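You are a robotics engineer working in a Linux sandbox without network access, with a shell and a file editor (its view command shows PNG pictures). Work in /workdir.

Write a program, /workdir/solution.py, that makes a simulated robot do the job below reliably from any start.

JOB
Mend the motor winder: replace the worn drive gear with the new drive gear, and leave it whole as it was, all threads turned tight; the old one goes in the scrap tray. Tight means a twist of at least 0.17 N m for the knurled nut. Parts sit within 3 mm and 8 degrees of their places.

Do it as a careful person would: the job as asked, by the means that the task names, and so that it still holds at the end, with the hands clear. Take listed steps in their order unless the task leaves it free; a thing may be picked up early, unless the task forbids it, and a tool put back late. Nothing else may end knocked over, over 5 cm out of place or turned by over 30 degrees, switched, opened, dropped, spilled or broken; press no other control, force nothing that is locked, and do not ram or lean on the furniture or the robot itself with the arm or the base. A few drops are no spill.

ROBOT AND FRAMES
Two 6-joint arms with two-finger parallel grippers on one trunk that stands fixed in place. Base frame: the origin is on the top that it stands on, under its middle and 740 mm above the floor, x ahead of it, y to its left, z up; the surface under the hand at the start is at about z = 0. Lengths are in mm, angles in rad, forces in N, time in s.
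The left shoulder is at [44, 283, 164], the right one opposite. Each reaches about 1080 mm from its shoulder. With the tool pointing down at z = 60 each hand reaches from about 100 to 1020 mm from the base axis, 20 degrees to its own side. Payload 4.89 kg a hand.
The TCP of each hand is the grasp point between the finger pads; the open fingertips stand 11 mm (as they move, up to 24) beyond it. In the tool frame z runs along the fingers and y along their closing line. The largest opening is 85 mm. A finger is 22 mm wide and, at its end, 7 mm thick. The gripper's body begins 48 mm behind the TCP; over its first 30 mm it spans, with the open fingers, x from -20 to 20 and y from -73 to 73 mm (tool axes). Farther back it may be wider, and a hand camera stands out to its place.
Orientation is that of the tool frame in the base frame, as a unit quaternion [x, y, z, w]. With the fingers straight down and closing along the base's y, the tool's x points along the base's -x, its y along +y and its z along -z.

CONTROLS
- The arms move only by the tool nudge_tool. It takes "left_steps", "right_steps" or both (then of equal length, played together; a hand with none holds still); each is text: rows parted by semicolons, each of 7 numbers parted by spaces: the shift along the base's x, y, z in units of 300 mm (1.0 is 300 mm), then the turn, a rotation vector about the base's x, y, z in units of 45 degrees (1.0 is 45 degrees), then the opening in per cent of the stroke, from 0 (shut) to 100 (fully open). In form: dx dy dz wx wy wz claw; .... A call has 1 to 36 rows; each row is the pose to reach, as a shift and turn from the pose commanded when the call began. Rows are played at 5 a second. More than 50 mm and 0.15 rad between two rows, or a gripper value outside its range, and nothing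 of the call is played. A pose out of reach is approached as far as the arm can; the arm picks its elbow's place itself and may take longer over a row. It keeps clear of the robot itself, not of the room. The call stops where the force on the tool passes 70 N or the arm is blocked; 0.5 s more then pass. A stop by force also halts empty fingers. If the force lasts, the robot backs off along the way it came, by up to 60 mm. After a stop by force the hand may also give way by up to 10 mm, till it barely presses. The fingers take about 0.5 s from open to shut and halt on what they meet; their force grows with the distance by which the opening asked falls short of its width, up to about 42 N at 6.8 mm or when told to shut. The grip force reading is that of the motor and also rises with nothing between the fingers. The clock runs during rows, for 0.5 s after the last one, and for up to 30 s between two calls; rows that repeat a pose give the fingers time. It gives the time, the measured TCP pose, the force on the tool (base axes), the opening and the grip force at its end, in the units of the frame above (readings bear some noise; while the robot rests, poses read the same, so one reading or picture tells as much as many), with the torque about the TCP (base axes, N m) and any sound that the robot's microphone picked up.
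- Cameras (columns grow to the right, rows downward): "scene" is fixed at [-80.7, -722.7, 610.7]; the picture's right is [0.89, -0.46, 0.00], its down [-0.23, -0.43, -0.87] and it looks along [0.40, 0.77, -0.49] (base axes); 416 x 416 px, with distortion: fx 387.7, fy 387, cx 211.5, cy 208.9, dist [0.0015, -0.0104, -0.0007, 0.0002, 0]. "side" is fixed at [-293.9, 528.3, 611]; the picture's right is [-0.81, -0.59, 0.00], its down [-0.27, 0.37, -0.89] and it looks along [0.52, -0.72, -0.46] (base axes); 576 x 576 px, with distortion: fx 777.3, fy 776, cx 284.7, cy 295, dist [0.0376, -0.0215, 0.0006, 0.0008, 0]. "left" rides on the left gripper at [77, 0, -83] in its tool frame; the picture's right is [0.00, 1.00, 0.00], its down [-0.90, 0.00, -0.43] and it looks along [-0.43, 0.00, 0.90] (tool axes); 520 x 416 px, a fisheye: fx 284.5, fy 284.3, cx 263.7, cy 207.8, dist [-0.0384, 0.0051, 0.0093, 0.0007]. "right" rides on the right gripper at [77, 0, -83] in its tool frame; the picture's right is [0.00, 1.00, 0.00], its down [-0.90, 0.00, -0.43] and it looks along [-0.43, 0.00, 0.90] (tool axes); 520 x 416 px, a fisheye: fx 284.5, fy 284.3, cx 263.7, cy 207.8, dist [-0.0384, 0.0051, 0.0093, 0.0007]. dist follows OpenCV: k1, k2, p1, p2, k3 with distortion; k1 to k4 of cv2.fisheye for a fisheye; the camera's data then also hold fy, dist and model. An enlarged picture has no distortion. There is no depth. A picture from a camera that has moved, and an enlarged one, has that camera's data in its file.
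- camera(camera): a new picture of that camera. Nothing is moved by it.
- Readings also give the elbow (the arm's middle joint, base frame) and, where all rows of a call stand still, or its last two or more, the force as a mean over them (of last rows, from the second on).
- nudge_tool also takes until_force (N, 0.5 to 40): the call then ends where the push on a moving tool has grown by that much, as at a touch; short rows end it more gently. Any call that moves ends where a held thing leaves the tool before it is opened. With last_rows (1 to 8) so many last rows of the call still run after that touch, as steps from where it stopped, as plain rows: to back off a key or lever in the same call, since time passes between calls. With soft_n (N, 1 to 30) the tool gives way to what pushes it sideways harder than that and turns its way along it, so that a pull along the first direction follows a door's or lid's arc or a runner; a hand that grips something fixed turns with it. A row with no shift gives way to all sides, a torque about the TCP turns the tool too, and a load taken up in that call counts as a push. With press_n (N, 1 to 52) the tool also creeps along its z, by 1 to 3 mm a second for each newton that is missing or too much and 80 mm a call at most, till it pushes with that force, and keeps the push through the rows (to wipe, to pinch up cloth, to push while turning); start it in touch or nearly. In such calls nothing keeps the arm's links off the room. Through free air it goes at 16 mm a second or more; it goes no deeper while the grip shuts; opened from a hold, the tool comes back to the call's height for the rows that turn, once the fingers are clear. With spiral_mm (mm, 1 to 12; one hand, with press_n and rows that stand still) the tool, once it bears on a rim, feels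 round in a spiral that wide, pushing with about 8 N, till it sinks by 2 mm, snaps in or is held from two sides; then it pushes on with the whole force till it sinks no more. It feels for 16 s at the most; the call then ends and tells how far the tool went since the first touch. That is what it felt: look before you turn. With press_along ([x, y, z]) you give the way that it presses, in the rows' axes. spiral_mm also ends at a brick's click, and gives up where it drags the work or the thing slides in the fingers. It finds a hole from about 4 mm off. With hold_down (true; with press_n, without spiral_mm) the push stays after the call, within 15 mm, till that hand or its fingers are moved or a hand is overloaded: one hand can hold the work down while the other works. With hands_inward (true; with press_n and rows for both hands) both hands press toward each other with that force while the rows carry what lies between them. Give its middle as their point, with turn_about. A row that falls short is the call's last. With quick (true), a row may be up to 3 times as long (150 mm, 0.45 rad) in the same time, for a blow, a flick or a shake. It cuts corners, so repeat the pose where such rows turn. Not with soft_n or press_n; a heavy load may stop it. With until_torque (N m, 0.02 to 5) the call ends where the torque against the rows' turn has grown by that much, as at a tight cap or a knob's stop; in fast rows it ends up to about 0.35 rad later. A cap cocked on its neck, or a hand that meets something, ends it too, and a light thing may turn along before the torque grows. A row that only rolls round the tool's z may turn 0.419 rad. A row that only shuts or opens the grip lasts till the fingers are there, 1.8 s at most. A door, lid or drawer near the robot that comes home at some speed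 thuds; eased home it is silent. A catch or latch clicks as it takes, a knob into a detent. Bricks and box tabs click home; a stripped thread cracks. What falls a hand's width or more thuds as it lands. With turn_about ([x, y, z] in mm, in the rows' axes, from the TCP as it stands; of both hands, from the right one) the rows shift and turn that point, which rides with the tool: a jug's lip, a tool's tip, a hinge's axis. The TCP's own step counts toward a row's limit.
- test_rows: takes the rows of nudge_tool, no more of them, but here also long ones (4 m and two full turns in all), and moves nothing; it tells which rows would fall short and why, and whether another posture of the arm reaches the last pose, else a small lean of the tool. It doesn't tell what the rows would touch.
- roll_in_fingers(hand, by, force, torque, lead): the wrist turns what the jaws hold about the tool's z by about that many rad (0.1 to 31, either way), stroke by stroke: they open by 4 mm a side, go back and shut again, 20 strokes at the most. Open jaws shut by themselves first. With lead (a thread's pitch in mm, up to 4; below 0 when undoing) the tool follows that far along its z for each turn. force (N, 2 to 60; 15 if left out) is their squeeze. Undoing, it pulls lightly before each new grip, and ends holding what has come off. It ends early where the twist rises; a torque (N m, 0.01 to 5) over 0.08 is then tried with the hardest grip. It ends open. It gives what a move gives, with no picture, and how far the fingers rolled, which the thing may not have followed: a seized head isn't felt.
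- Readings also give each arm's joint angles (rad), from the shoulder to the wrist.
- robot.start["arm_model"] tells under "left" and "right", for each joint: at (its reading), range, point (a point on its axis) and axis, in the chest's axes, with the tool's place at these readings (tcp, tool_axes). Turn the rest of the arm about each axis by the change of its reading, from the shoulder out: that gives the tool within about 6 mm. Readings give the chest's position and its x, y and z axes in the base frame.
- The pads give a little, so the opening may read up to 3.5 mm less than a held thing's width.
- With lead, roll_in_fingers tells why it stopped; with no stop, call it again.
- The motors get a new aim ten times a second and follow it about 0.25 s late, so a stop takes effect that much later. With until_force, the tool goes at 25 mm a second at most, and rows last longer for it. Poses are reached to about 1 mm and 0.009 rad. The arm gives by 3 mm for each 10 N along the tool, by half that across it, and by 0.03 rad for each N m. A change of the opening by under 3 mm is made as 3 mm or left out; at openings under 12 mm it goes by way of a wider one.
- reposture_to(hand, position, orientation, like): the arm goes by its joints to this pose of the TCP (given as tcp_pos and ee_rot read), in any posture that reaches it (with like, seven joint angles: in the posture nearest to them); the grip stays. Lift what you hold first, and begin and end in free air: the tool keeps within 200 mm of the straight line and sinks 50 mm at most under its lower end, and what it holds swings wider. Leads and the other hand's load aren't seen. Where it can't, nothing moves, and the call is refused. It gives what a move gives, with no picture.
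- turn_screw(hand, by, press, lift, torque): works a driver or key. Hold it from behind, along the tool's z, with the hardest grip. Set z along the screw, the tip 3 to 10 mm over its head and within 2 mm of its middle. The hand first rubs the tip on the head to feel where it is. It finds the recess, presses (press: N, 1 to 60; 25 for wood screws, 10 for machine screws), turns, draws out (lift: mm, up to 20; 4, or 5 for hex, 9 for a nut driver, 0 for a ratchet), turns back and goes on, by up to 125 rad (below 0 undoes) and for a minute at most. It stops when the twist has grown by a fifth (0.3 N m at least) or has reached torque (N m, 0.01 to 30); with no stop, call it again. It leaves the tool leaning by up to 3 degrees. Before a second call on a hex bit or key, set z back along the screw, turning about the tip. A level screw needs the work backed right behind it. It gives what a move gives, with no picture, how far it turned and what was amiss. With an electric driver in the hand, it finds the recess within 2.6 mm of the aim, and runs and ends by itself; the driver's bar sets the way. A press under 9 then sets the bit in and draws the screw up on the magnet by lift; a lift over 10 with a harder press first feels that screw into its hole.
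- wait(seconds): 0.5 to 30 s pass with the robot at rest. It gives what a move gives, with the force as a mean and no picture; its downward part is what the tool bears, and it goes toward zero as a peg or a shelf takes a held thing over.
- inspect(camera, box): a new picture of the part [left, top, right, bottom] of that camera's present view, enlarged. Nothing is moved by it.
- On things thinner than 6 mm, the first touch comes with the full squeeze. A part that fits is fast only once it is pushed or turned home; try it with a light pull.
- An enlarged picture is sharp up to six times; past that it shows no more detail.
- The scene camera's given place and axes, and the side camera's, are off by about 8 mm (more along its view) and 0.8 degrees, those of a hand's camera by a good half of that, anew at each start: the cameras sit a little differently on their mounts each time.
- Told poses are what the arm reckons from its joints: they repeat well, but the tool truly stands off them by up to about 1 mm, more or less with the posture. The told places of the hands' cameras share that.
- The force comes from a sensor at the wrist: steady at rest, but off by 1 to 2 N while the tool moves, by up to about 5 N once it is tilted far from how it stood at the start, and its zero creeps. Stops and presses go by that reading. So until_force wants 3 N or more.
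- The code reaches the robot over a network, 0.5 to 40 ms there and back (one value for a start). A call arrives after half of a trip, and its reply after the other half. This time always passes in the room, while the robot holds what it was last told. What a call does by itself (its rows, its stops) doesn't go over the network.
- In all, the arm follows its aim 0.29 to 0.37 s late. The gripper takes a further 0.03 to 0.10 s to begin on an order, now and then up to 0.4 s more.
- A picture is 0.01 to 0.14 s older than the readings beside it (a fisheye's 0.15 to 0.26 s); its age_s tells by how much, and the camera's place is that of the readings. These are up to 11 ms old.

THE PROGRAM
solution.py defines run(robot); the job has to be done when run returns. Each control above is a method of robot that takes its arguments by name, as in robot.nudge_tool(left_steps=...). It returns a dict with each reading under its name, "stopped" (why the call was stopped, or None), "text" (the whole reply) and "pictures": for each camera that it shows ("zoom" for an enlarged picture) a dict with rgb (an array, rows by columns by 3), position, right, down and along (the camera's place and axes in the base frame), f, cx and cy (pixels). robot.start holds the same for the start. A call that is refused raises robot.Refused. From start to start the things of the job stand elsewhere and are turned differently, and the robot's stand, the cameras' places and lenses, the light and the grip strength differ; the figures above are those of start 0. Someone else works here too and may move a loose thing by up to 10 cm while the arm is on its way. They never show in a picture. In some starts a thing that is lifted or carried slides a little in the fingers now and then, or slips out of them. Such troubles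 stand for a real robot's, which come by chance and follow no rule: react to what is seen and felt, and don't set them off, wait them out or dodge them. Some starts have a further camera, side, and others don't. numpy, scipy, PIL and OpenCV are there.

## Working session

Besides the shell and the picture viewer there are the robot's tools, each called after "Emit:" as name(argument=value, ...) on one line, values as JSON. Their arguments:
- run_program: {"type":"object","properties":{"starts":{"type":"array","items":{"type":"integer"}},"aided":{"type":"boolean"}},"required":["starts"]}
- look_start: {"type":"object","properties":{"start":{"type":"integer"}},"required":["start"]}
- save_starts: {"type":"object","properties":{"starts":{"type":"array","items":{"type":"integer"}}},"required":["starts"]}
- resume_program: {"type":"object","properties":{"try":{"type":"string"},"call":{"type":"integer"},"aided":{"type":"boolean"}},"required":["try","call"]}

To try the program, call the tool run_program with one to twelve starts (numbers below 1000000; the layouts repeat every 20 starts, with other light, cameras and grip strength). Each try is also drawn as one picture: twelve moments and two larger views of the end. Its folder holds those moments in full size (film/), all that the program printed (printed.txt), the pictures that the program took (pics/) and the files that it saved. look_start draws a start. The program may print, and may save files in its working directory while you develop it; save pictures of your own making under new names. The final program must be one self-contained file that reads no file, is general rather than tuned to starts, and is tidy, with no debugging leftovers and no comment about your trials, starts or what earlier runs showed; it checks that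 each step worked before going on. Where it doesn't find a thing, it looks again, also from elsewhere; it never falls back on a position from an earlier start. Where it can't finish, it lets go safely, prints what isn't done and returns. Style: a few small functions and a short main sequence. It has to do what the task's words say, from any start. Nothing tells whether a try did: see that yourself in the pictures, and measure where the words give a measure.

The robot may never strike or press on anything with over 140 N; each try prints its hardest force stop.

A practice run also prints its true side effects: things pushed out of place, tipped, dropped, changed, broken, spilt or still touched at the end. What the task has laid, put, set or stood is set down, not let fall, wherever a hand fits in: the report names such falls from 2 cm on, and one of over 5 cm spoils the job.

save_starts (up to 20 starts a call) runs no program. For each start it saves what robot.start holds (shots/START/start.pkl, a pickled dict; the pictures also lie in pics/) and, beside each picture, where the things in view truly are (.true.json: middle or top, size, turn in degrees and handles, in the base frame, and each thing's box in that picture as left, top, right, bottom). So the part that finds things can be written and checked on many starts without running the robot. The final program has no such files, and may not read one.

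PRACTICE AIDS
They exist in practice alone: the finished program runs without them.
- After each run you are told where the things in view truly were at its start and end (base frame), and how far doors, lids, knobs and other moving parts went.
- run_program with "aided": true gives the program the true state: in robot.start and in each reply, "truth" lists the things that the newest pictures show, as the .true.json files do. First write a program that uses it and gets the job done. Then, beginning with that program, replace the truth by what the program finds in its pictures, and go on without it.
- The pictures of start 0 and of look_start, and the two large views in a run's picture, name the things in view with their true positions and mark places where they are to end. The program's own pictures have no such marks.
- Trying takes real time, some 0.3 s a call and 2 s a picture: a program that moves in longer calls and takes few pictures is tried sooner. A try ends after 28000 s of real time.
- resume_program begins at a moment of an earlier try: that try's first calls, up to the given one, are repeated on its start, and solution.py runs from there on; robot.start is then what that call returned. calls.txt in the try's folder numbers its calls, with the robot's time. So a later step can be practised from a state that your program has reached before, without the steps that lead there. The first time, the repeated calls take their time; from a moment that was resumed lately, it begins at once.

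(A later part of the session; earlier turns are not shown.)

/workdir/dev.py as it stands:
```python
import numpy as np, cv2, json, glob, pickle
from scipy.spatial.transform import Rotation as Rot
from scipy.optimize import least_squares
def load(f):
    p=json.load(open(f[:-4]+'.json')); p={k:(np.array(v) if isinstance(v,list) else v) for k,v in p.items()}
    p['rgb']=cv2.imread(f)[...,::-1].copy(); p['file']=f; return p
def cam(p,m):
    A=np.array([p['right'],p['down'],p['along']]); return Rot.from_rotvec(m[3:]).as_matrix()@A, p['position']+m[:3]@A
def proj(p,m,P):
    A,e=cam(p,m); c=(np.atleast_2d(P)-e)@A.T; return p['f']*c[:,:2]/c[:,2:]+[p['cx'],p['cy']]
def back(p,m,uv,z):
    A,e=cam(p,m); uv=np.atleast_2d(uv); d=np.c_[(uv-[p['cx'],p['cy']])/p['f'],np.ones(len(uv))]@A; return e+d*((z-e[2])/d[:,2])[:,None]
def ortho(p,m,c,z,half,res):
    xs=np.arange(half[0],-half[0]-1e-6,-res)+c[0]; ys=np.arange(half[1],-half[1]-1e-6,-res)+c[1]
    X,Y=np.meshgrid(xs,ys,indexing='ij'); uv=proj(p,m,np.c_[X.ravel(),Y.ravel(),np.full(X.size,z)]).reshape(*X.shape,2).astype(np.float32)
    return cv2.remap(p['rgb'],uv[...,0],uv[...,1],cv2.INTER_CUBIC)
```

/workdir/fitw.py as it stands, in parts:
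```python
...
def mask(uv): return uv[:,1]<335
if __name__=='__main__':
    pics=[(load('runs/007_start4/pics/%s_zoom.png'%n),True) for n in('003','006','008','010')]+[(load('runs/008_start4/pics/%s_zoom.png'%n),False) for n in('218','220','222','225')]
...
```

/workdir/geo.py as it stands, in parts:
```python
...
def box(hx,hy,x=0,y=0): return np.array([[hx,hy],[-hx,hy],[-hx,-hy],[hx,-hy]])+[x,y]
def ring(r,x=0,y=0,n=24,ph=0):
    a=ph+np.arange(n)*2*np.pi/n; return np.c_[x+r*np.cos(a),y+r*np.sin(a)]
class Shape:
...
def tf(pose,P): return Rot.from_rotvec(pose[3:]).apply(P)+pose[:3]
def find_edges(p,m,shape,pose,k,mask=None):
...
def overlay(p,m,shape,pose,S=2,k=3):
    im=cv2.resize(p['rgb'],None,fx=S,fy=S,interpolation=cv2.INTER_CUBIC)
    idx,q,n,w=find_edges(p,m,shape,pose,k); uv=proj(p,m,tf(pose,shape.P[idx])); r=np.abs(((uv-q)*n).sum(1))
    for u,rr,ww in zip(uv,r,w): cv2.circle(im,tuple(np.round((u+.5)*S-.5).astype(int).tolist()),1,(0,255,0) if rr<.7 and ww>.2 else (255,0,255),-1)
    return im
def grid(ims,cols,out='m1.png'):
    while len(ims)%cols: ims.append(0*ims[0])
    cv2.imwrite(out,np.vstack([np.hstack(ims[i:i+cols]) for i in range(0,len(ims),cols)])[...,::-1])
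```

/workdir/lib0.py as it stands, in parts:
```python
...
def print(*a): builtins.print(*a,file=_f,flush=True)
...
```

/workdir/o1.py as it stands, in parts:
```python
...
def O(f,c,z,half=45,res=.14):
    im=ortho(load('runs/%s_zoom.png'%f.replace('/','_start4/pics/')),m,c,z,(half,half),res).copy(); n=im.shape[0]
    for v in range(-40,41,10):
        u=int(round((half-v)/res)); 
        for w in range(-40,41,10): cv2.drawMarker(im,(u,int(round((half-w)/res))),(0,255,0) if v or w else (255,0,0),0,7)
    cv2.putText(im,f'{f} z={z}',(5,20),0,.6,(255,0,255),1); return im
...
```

View /workdir/m1.png

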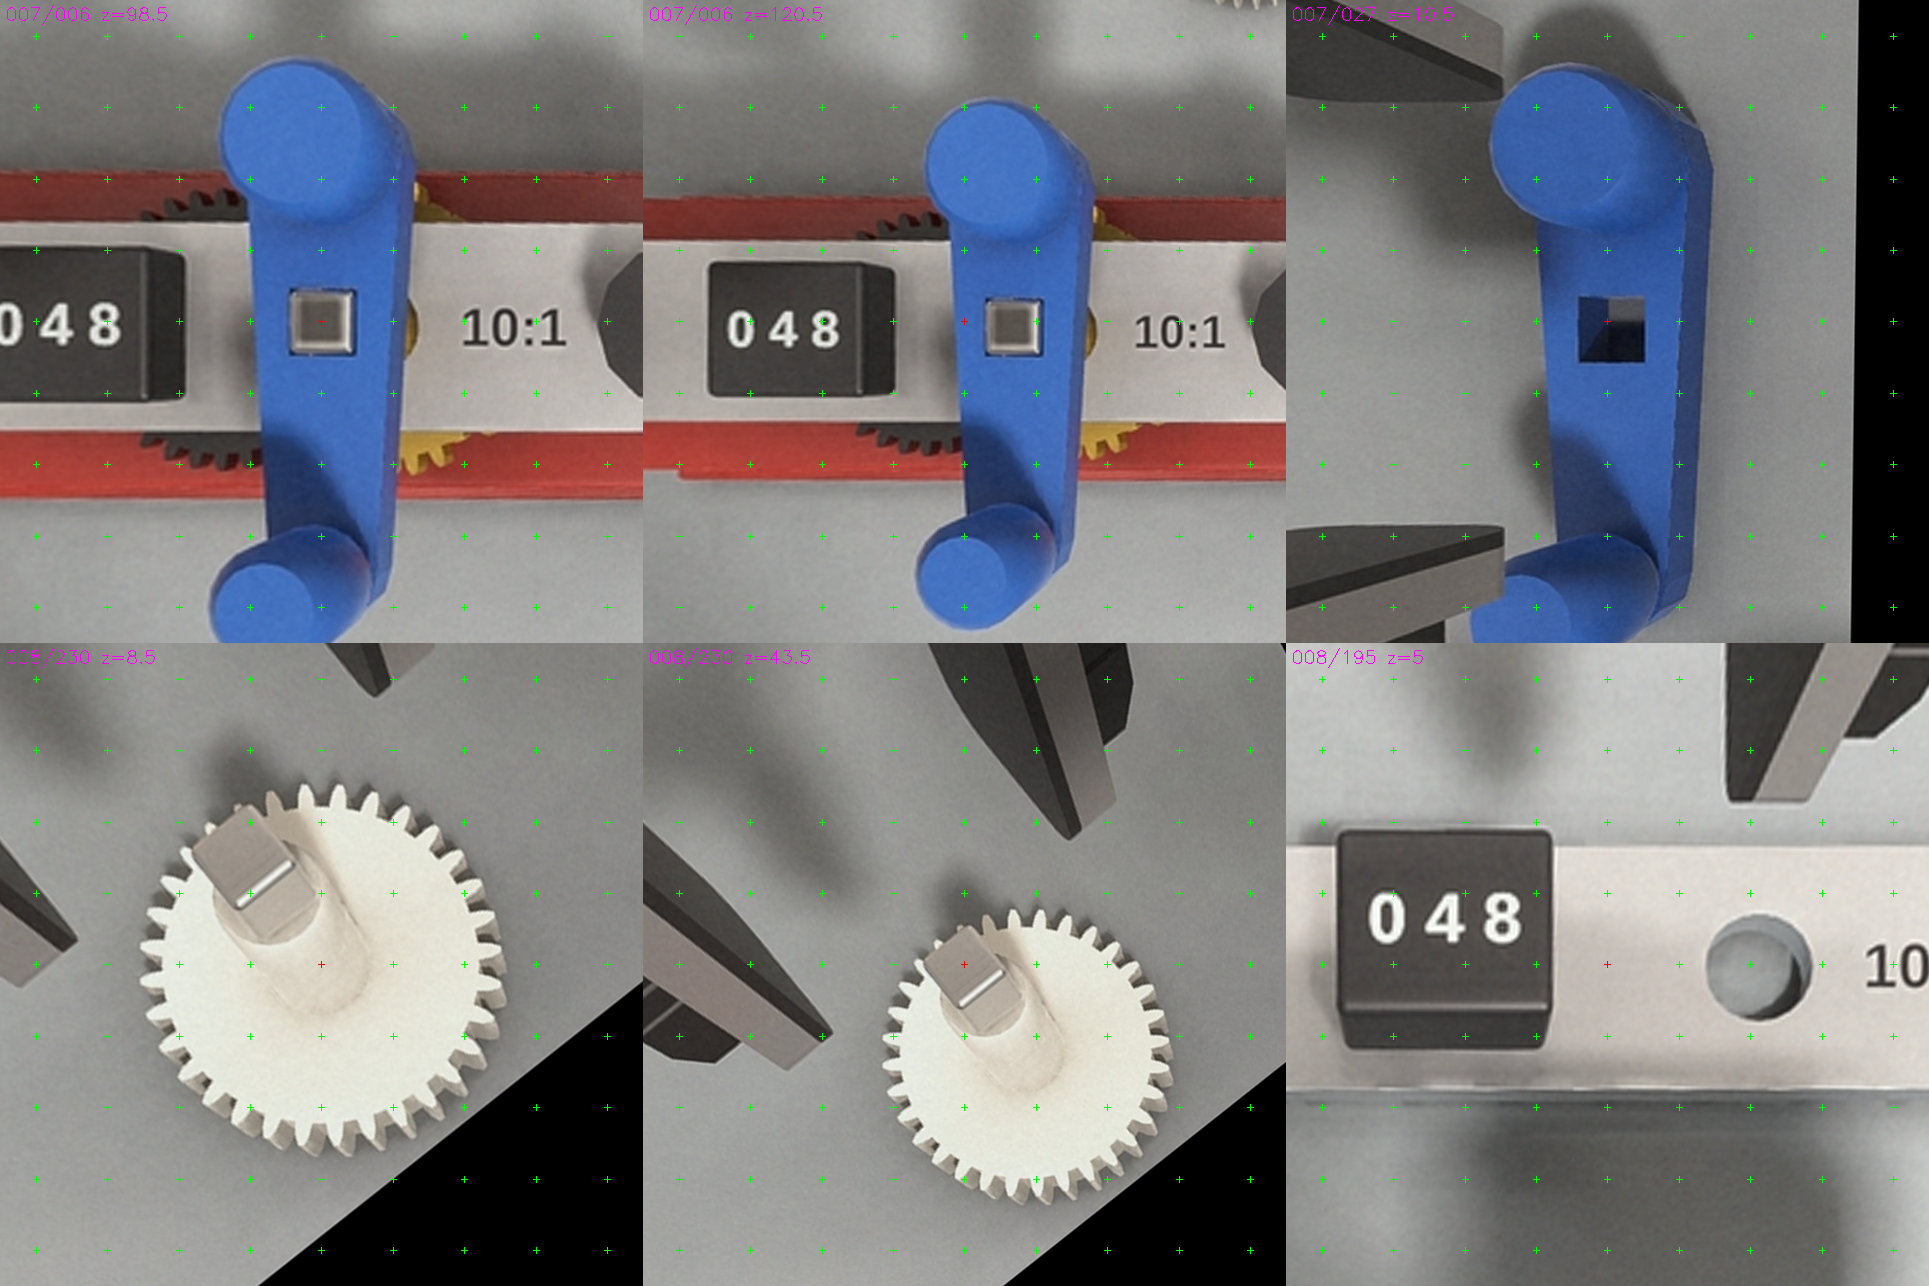

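```bash
cd /workdir; cat > fitp.py <<'E'
from geo import *
import sys
m=np.load('m4.npy')[:6]
L=lambda f:load('runs/%s_zoom.png'%f.replace('/','_start4/pics/'))
def pfit(build,D0,groups,free,ks=(6,4,3,2,2),ymax=335):
    ns=build(D0,None).ns; names=free
    x=np.r_[[D0[n] for n in names],np.concatenate([g[1] for g in groups])]; x0=x.copy(); N=len(names)
    pics=[(L(f),i) for i,g in enumerate(groups) for f in g[0]]
    shp=lambda x:build({**D0,**dict(zip(names,x))},ns)
    pose=lambda x,i:np.array([*x[N+4*i:N+4*i+3],0,0,x[N+4*i+3]])
    for k in ks:
        S=shp(x); E=[find_edges(p,m,S,pose(x,i),k,lambda uv:uv[:,1]<ymax) for p,i in pics]
        def res(x):
            S=shp(x)
            return np.concatenate([w*((proj(p,m,tf(pose(x,g),S.P[i]))-q)*n).sum(1) for (p,g),(i,q,n,w) in zip(pics,E)]+[(x-x0)[:N]*.15,(x-x0)[N+2::4]*3])
        s=least_squares(res,x,loss='cauchy',f_scale=.25*k,x_scale='jac',max_nfev=8); x=s.x
    print(dict(zip(names,x[:N].round(2).tolist()))); print(x[N:].reshape(-1,4).round(3).tolist(),np.median(np.abs(s.fun)))
    out=[]
    for p,i in pics:
        im=overlay(p,m,shp(x),pose(x,i),S=3); uv=proj(p,m,tf(pose(x,i),shp(x).P))*3; c=(uv.min(0)+uv.max(0))/2; h=np.ptp(uv,axis=0).max()/2+20
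        out.append(cv2.resize(cv2.getRectSubPix(im,(int(2*h),int(2*h)),tuple(c.tolist())),(480,480),interpolation=cv2.INTER_AREA))
    return out
def crank(d,ns):
    arm=np.array([[d['cx'],d['w0']+d['cx']*d['sl']/10],[d['hx'],d['w0']+d['hx']*d['sl']/10],[d['hx'],-d['w0']-d['hx']*d['sl']/10],[d['cx'],-d['w0']-d['cx']*d['sl']/10]])
    solids=[(arm,0,d['az']),(ring(d['cr'],d['cx']),0,d['cs']),(ring(d['hr'],d['hx']),0,d['hs']),(ring(d['ct'],d['cx']),0,d['cz']),(ring(d['ht'],d['hx']),0,d['hz'])]
    loops=[(arm,0),(arm,d['az']),(box(d['sq'],d['sq']),d['az']),(ring(d['cr'],d['cx']),d['cs']),(ring(d['hr'],d['hx']),d['hs']),(ring(d['ct'],d['cx']),d['cz']),(ring(d['ht'],d['hx']),d['hz'])]
    return Shape(solids,loops,ns,1.2)
def teeth(d):
    a=d['ph']/10+np.arange(32)[:,None]*np.pi/16; r=np.array([22.2,d['rp'],d['rt'],d['rt'],d['rp'],22.2]); w=np.array([-d['w0'],-d['w1'],-d['w2'],d['w2'],d['w1'],d['w0']])
    a=a+w/r; return np.c_[(r*np.cos(a)).ravel(),(r*np.sin(a)).ravel()]
def gear(d,ns):
    sq=box(d['sq'],d['sq'])
    return Shape([(ring(22),0,d['dz']),(ring(d['hr']),0,d['hz']),(sq,0,d['tz'])],[(teeth(d),d['dz']),(ring(d['hr']),d['hz']),(sq,d['tz']),(sq,d['hz'])],ns,1.5)
def cover(d,ns):
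    pl=box(17,82); c=box(d['kx'],d['ky'],0,d['k0'])
    return Shape([(pl,0,d['z']),(c,0,d['kz'])],[(pl,0),(pl,d['z']),(c,d['z']),(c,d['kz']),(ring(d['r1'],0,d['y1']),d['z']),(ring(d['r2'],0,d['y2'],16),d['z']),(ring(d['r2'],0,-d['y2'],16),d['z'])],ns)
def nut(d,ns):
    o=ring(d['r'],n=12); return Shape([(o,d['b'],d['z'])],[(o,d['b']),(o,d['z']),(ring(d['h'],n=12),d['z'])],ns,1.2)
if __name__=='__main__':
  ims=[]
  D=dict(cx=23.5,hx=-35.8,w0=10,sl=.75,az=10,cr=10.7,cs=19,hr=8.7,hs=27,ct=8.7,cz=22,ht=5.7,hz=32,sq=4.7)
  ims+=pfit(crank,D,[(['007/003','007/006','007/008','007/010'],[251.3,37.9,88.5,0]),(['007/025','007/027'],[369.2,139.8,0.3,0])],[k for k in D if k!='hz'])
  D=dict(ph=0,rp=24,rt=25.5,w0=1.4,w1=1.1,w2=.5,sq=4.4,dz=8,hr=7,hz=33,tz=43)
  ims+=pfit(gear,D,[(['008/230'],[361.5,8,.3,np.radians(39)]),(['008/238'],[251.8,38,93.4,0])],[k for k in D if k not in('tz',)],ks=(4,3,2,2),ymax=330)
  D=dict(kx=12,ky=13,k0=20,kz=19,z=5,r1=7.4,y1=-21.5,r2=3.6,y2=72)
  ims+=pfit(cover,D,[(['008/192','008/195'],[149.2,42,0.3,0]),(['008/175'],[251.3,59.9,66.5,0])],list(D))
  D=dict(r=12.5,b=4,z=13,h=3.3)
  ims+=pfit(nut,D,[(['007/099','007/102'],[249.3,-111,0.3,np.radians(46)]),(['007/003','007/008'],[251.3,-12.1,71.5,0])],list(D))
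  grid(ims,4)
E
python3 fitp.py
```

```text
{'cx': 23.84, 'hx': -36.14, 'w0': 9.66, 'sl': 0.58, 'az': 8.85, 'cr': 10.73, 'cs': 19.72, 'hr': 8.09, 'hs': 28.83, 'ct': 9.08, 'cz': 22.26, 'ht': 6.06, 'sq': 4.6}
[[251.428, 38.0, 88.57, -0.002], [368.669, 140.642, 0.297, 0.006]] 0.18917566510400266
{'ph': 0.13, 'rp': 22.72, 'rt': 25.43, 'w0': 2.0, 'w1': 0.73, 'w2': 1.01, 'sq': 4.42, 'dz': 8.09, 'hr': 7.01, 'hz': 32.02}
[[361.455, 8.219, 0.297, 0.665], [252.304, 37.739, 93.668, -0.016]] 0.13185344066028198
{'kx': 11.58, 'ky': 11.63, 'k0': 19.88, 'kz': 18.51, 'z': 4.64, 'r1': 7.52, 'y1': -21.99, 'r2': 3.6, 'y2': 72.01}
[[148.832, 42.374, 0.825, -0.0], [251.455, 60.054, 66.671, 0.002]] 0.12111701954180257
{'r': 12.55, 'b': 4.11, 'z': 13.25, 'h': 3.42}
[[249.128, -111.247, 0.156, 0.798], [251.271, -12.053, 71.67, -0.009]] 0.1282519804908251
```

View /workdir/m1.png

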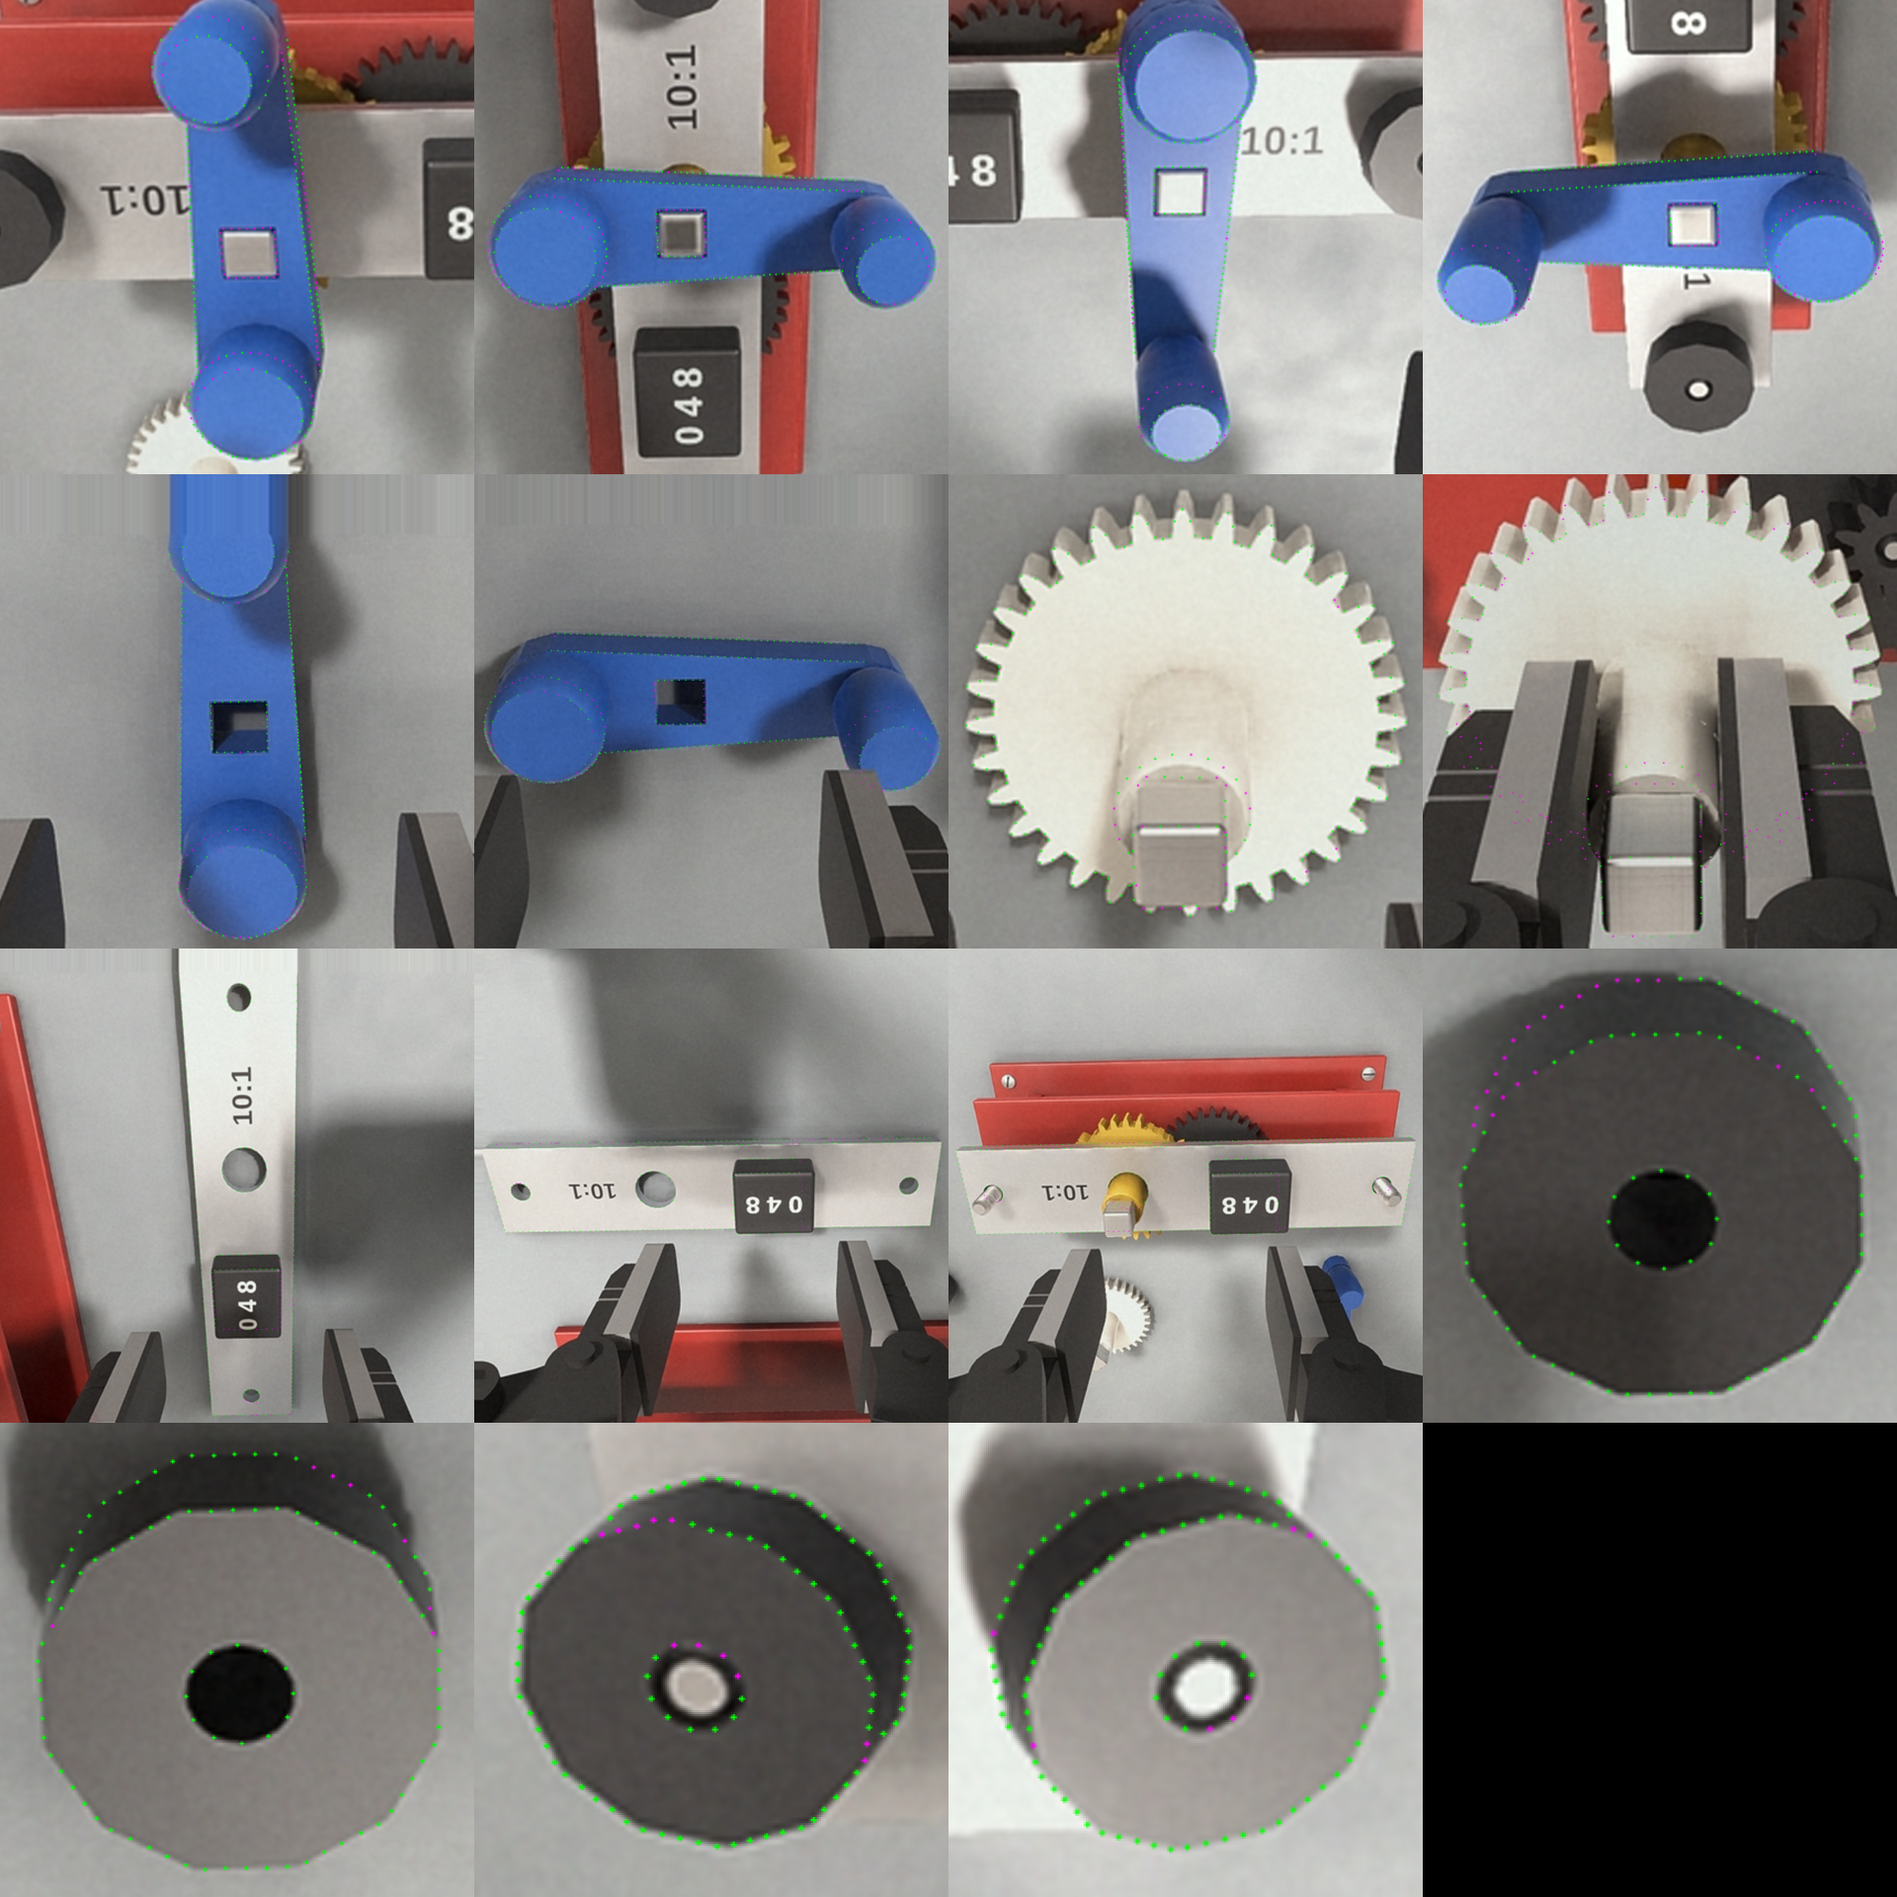

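```bash
cd /workdir && ls -la && ls runs && cat lib0.py && cat ex1.py
```

```text
total 8508
drwxr-xr-x  6 agent agent    4096 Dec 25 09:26 .
drwxr-xr-x 22 root  root     4096 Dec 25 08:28 ..
-rw-r--r--  1 agent agent    1726 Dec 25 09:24 ba0.py
-rw-r--r--  1 agent agent    1057 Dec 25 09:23 dev.py
-rw-r--r--  1 agent agent    2091 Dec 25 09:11 ex1.py
-rw-r--r--  1 agent agent    3657 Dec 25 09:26 fitp.py
-rw-r--r--  1 agent agent    2183 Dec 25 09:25 fitw.py
-rw-r--r--  1 agent agent    2870 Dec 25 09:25 geo.py
-rw-r--r--  1 agent agent    3348 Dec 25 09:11 lib0.py
-rw-r--r--  1 agent agent 3842910 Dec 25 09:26 m1.png
-rw-r--r--  1 agent agent     208 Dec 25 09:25 m4.npy
-rw-r--r--  1 agent agent 4784294 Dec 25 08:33 m_scene.png
-rw-r--r--  1 agent agent     743 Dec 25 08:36 mont.py
-rw-r--r--  1 agent agent     635 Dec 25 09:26 o1.py
drwxr-xr-x  2 agent agent    4096 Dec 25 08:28 pics
drwxr-xr-x 16 agent agent    4096 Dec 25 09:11 runs
drwxr-xr-x 22 agent agent    4096 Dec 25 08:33 shots
-rw-r--r--  1 agent agent    5439 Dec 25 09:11 solution.py
drwxr-xr-x  3 agent agent    4096 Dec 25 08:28 start0
-rw-r--r--  1 agent agent     764 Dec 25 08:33 tab.py
002_start4
003_start4
004_start4
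005_start4
006_start1
006_start11
006_start12
006_start13
006_start17
006_start18
006_start5
006_start7
007_start4
008_start4
import numpy as np, cv2, pickle, time
from scipy.spatial.transform import Rotation as Rot
DOWN = Rot.from_quat([0,1,0,0])
def ori(yaw=0,pitch=0):
    return Rot.from_euler('z',yaw,degrees=True)*Rot.from_euler('y',pitch,degrees=True)*DOWN
def fmt(rows): return ';'.join(' '.join('%.5f'%v for v in r) for r in rows)
class Arm:
    def __init__(s,robot,side):
        s.r=robot; s.side=side; s.sync(robot.start); s.g=100*min(1,robot.start[side+'_opening']/85)
        if robot.start[side+'_finger_force']>10: s.g=0
    def sync(s,o):
        s.o=o
        s.p=np.array(o[s.side+'_tcp_pos'],float); s.R=Rot.from_quat(o[s.side+'_ee_rot'])
        y=(s.R*DOWN.inv()).as_euler('xyz',degrees=True)[2]; j=o[s.side+'_joint angles']
        est=np.degrees(j[0]-j[6])*(1 if s.side=='right' else -1)
        s.yaw=y+360*round((est-y)/360); s.pitch=0
    def rows(s,p,yaw,pitch,g,step=45,astep=8,hold=0,n=None):
        d=np.array(p,float)-s.p
        n=n or max(1,int(np.ceil(max(np.linalg.norm(d)/step,np.hypot(yaw-s.yaw,pitch-s.pitch)/astep))))
        out=[]
        for f in [(i+1)/n for i in range(n)]+[1]*hold:
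            w=(ori(s.yaw+f*(yaw-s.yaw),s.pitch+f*(pitch-s.pitch))*s.R.inv()).as_rotvec()
            out.append([*(d*f/300),*(w/(np.pi/4)),g])
        return out
    def go(s,p=None,yaw=None,g=None,pitch=0,step=45,astep=8,hold=0,**kw):
        p=s.p if p is None else np.array(p,float); yaw=s.yaw if yaw is None else yaw; g=s.g if g is None else g
        o=s.r.nudge_tool(**{s.side+'_steps':fmt(s.rows(p,yaw,pitch,g,step,astep,hold))},**kw)
        s.p,s.R,s.yaw,s.pitch,s.g=p,ori(yaw,pitch),yaw,pitch,g; s.o=o
        err=np.linalg.norm(o[s.side+'_tcp_pos']-p); ae=np.degrees((Rot.from_quat(o[s.side+'_ee_rot'])*s.R.inv()).magnitude())
        if o['stopped']:
            if 'until_force' not in kw and 'until_torque' not in kw: print('STOPPED',o['stopped'])
            s.sync(o)
        elif err>4 or ae>4:
            print('SHORT',p,yaw,round(err,1),round(ae,1)); s.sync(o)
        return o
def show(tag,o,side='right'):
    R=Rot.from_quat(o[side+'_ee_rot']); e=(R*DOWN.inv()).as_euler('xyz',degrees=True)
    print(tag,'t',o['time'],'p',o[side+'_tcp_pos'],'e',np.round(e,2).tolist(),'F',o[side+'_force'],'T',o[side+'_torque'],'op',o[side+'_opening'],'ff',o[side+'_finger_force'],'stop',(o['stopped'] or '')[28:70])
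    extra=[l for l in o['text'].split('\n') if not l.startswith(('left','right_','chest','time','head','right joints','stopped','stops so'))]
    if extra: print('    ',extra)
def truth(o,names=('gear','nut','crank','cover','tray'),pr=True):
    T={}
    for t in o.get('truth',[]):
        if 'centre' in t: T.setdefault(t['name'],[]).append(t)
        if pr and any(n in t['name'] for n in names) and 'centre' in t: print('   T',t['name'],t.get('centre'),t.get('yaw'),t.get('tilt'),t.get('foot_top_z'))
    return T
LOG=[]
def snap(robot,tag,box=None,cam='right'):
    o=robot.camera(camera=cam) if box is None else robot.inspect(camera=cam,box=box)
    p=dict(list(o['pictures'].values())[0]); p['tag']=tag; p['truth']=o.get('truth'); LOG.append(p); return o
def dump(): pickle.dump(LOG,open('log.pkl','wb'))
import builtins
_f=open('log.txt','w')
def print(*a): builtins.print(*a,file=_f,flush=True)
def turn_rows(d,g,step=23): 
    n=int(np.ceil(abs(d)/step)); return [[0,0,0,0,0,d*(i+1)/n/45,g] for i in range(n)]
Z=[160,160,360,360]; W=[125,60,395,330]
def put(robot,a,x,y,z0,yaw=None,zt=160,g=50):
    a.go([a.p[0],a.p[1],zt]); a.go([x,y,zt],yaw); a.go([x,y,z0+8])
    show('down',a.go([x,y,z0-10],until_force=4))
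    a.go(g=g,hold=2); a.go([x,y,z0+50],hold=1); snap(robot,'put',W)
    y0=a.yaw; a.go(yaw=y0+(90 if y0<80 else -90),astep=23,hold=1); snap(robot,'put2',W); a.go([x,y,zt])
def lift(a,z):
    for zz in (a.p[2]+4,a.p[2]+12,z):
        o=a.go([a.p[0],a.p[1],zz],hold=1); show('up',o)
        if o['right_force'][2]<-8: raise RuntimeError('stuck')
def insert(a,z0,z1):
    a.go([a.p[0],a.p[1],z0],hold=1); o=a.go([a.p[0],a.p[1],z1],until_force=5,step=1.5); show('insert',o)
def run(robot):
    a=Arm(robot,'right'); x,y=252.6,132.4
    for i in range(3):
        a.go([x,y,103],g=42,hold=1); a.go(yaw=-105,astep=23); a.go(g=0,hold=2); o=a.go(yaw=195,astep=23); z=o['right_tcp_pos'][2]
        o=a.go([x,y,z+5],hold=1); show('pull',o)
        if o['right_tcp_pos'][2]>z+3.5: break
    lift(a,150); put(robot,a,340,-90,26,0)
    a.go([252,60,150],0,hold=1); snap(robot,'nonuts',W)
    a.go([252,80,150],90,g=50,hold=1); snap(robot,'nonuts',W)
    a.go([252.3,78,97],hold=1); snap(robot,'covergrip',W); show('grip',a.go(g=0,hold=2))
    lift(a,135)
    truth(snap(robot,'coverheld',[110,60,410,360]),('cover','gear'))
    put(robot,a,150,60,31,90)
    a.go([252,38,150],0,g=40,hold=1); snap(robot,'nocover',W); a.go([252,38,97]); show('grip',a.go(g=0,hold=2))
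    lift(a,135)
    truth(snap(robot,'gearheld',Z),('gear',))
    put(robot,a,290,279,46,0)
    a.go([252,50,160],g=100)
    for yaw in (180,90,0):
        a.go([252,50,140],yaw,hold=1); snap(robot,'empty',W)
    a.go([225,50,125],0,pitch=-35,hold=1); snap(robot,'empty',W); snap(robot,'emptyz',[190,130,330,270])
    a.go([252,50,160],0)
    a.go([362,8,160],39,g=40); a.go([362,8,90],hold=1); snap(robot,'newgear',Z); a.go([362,8,42]); show('grip',a.go(g=0,hold=2)); lift(a,160)
    a.go([252,38,160],0); a.go([252,38,135],hold=1); truth(snap(robot,'newheld',Z),('gear',))
    insert(a,128,92); truth(snap(robot,'newin',Z),('gear',))
```

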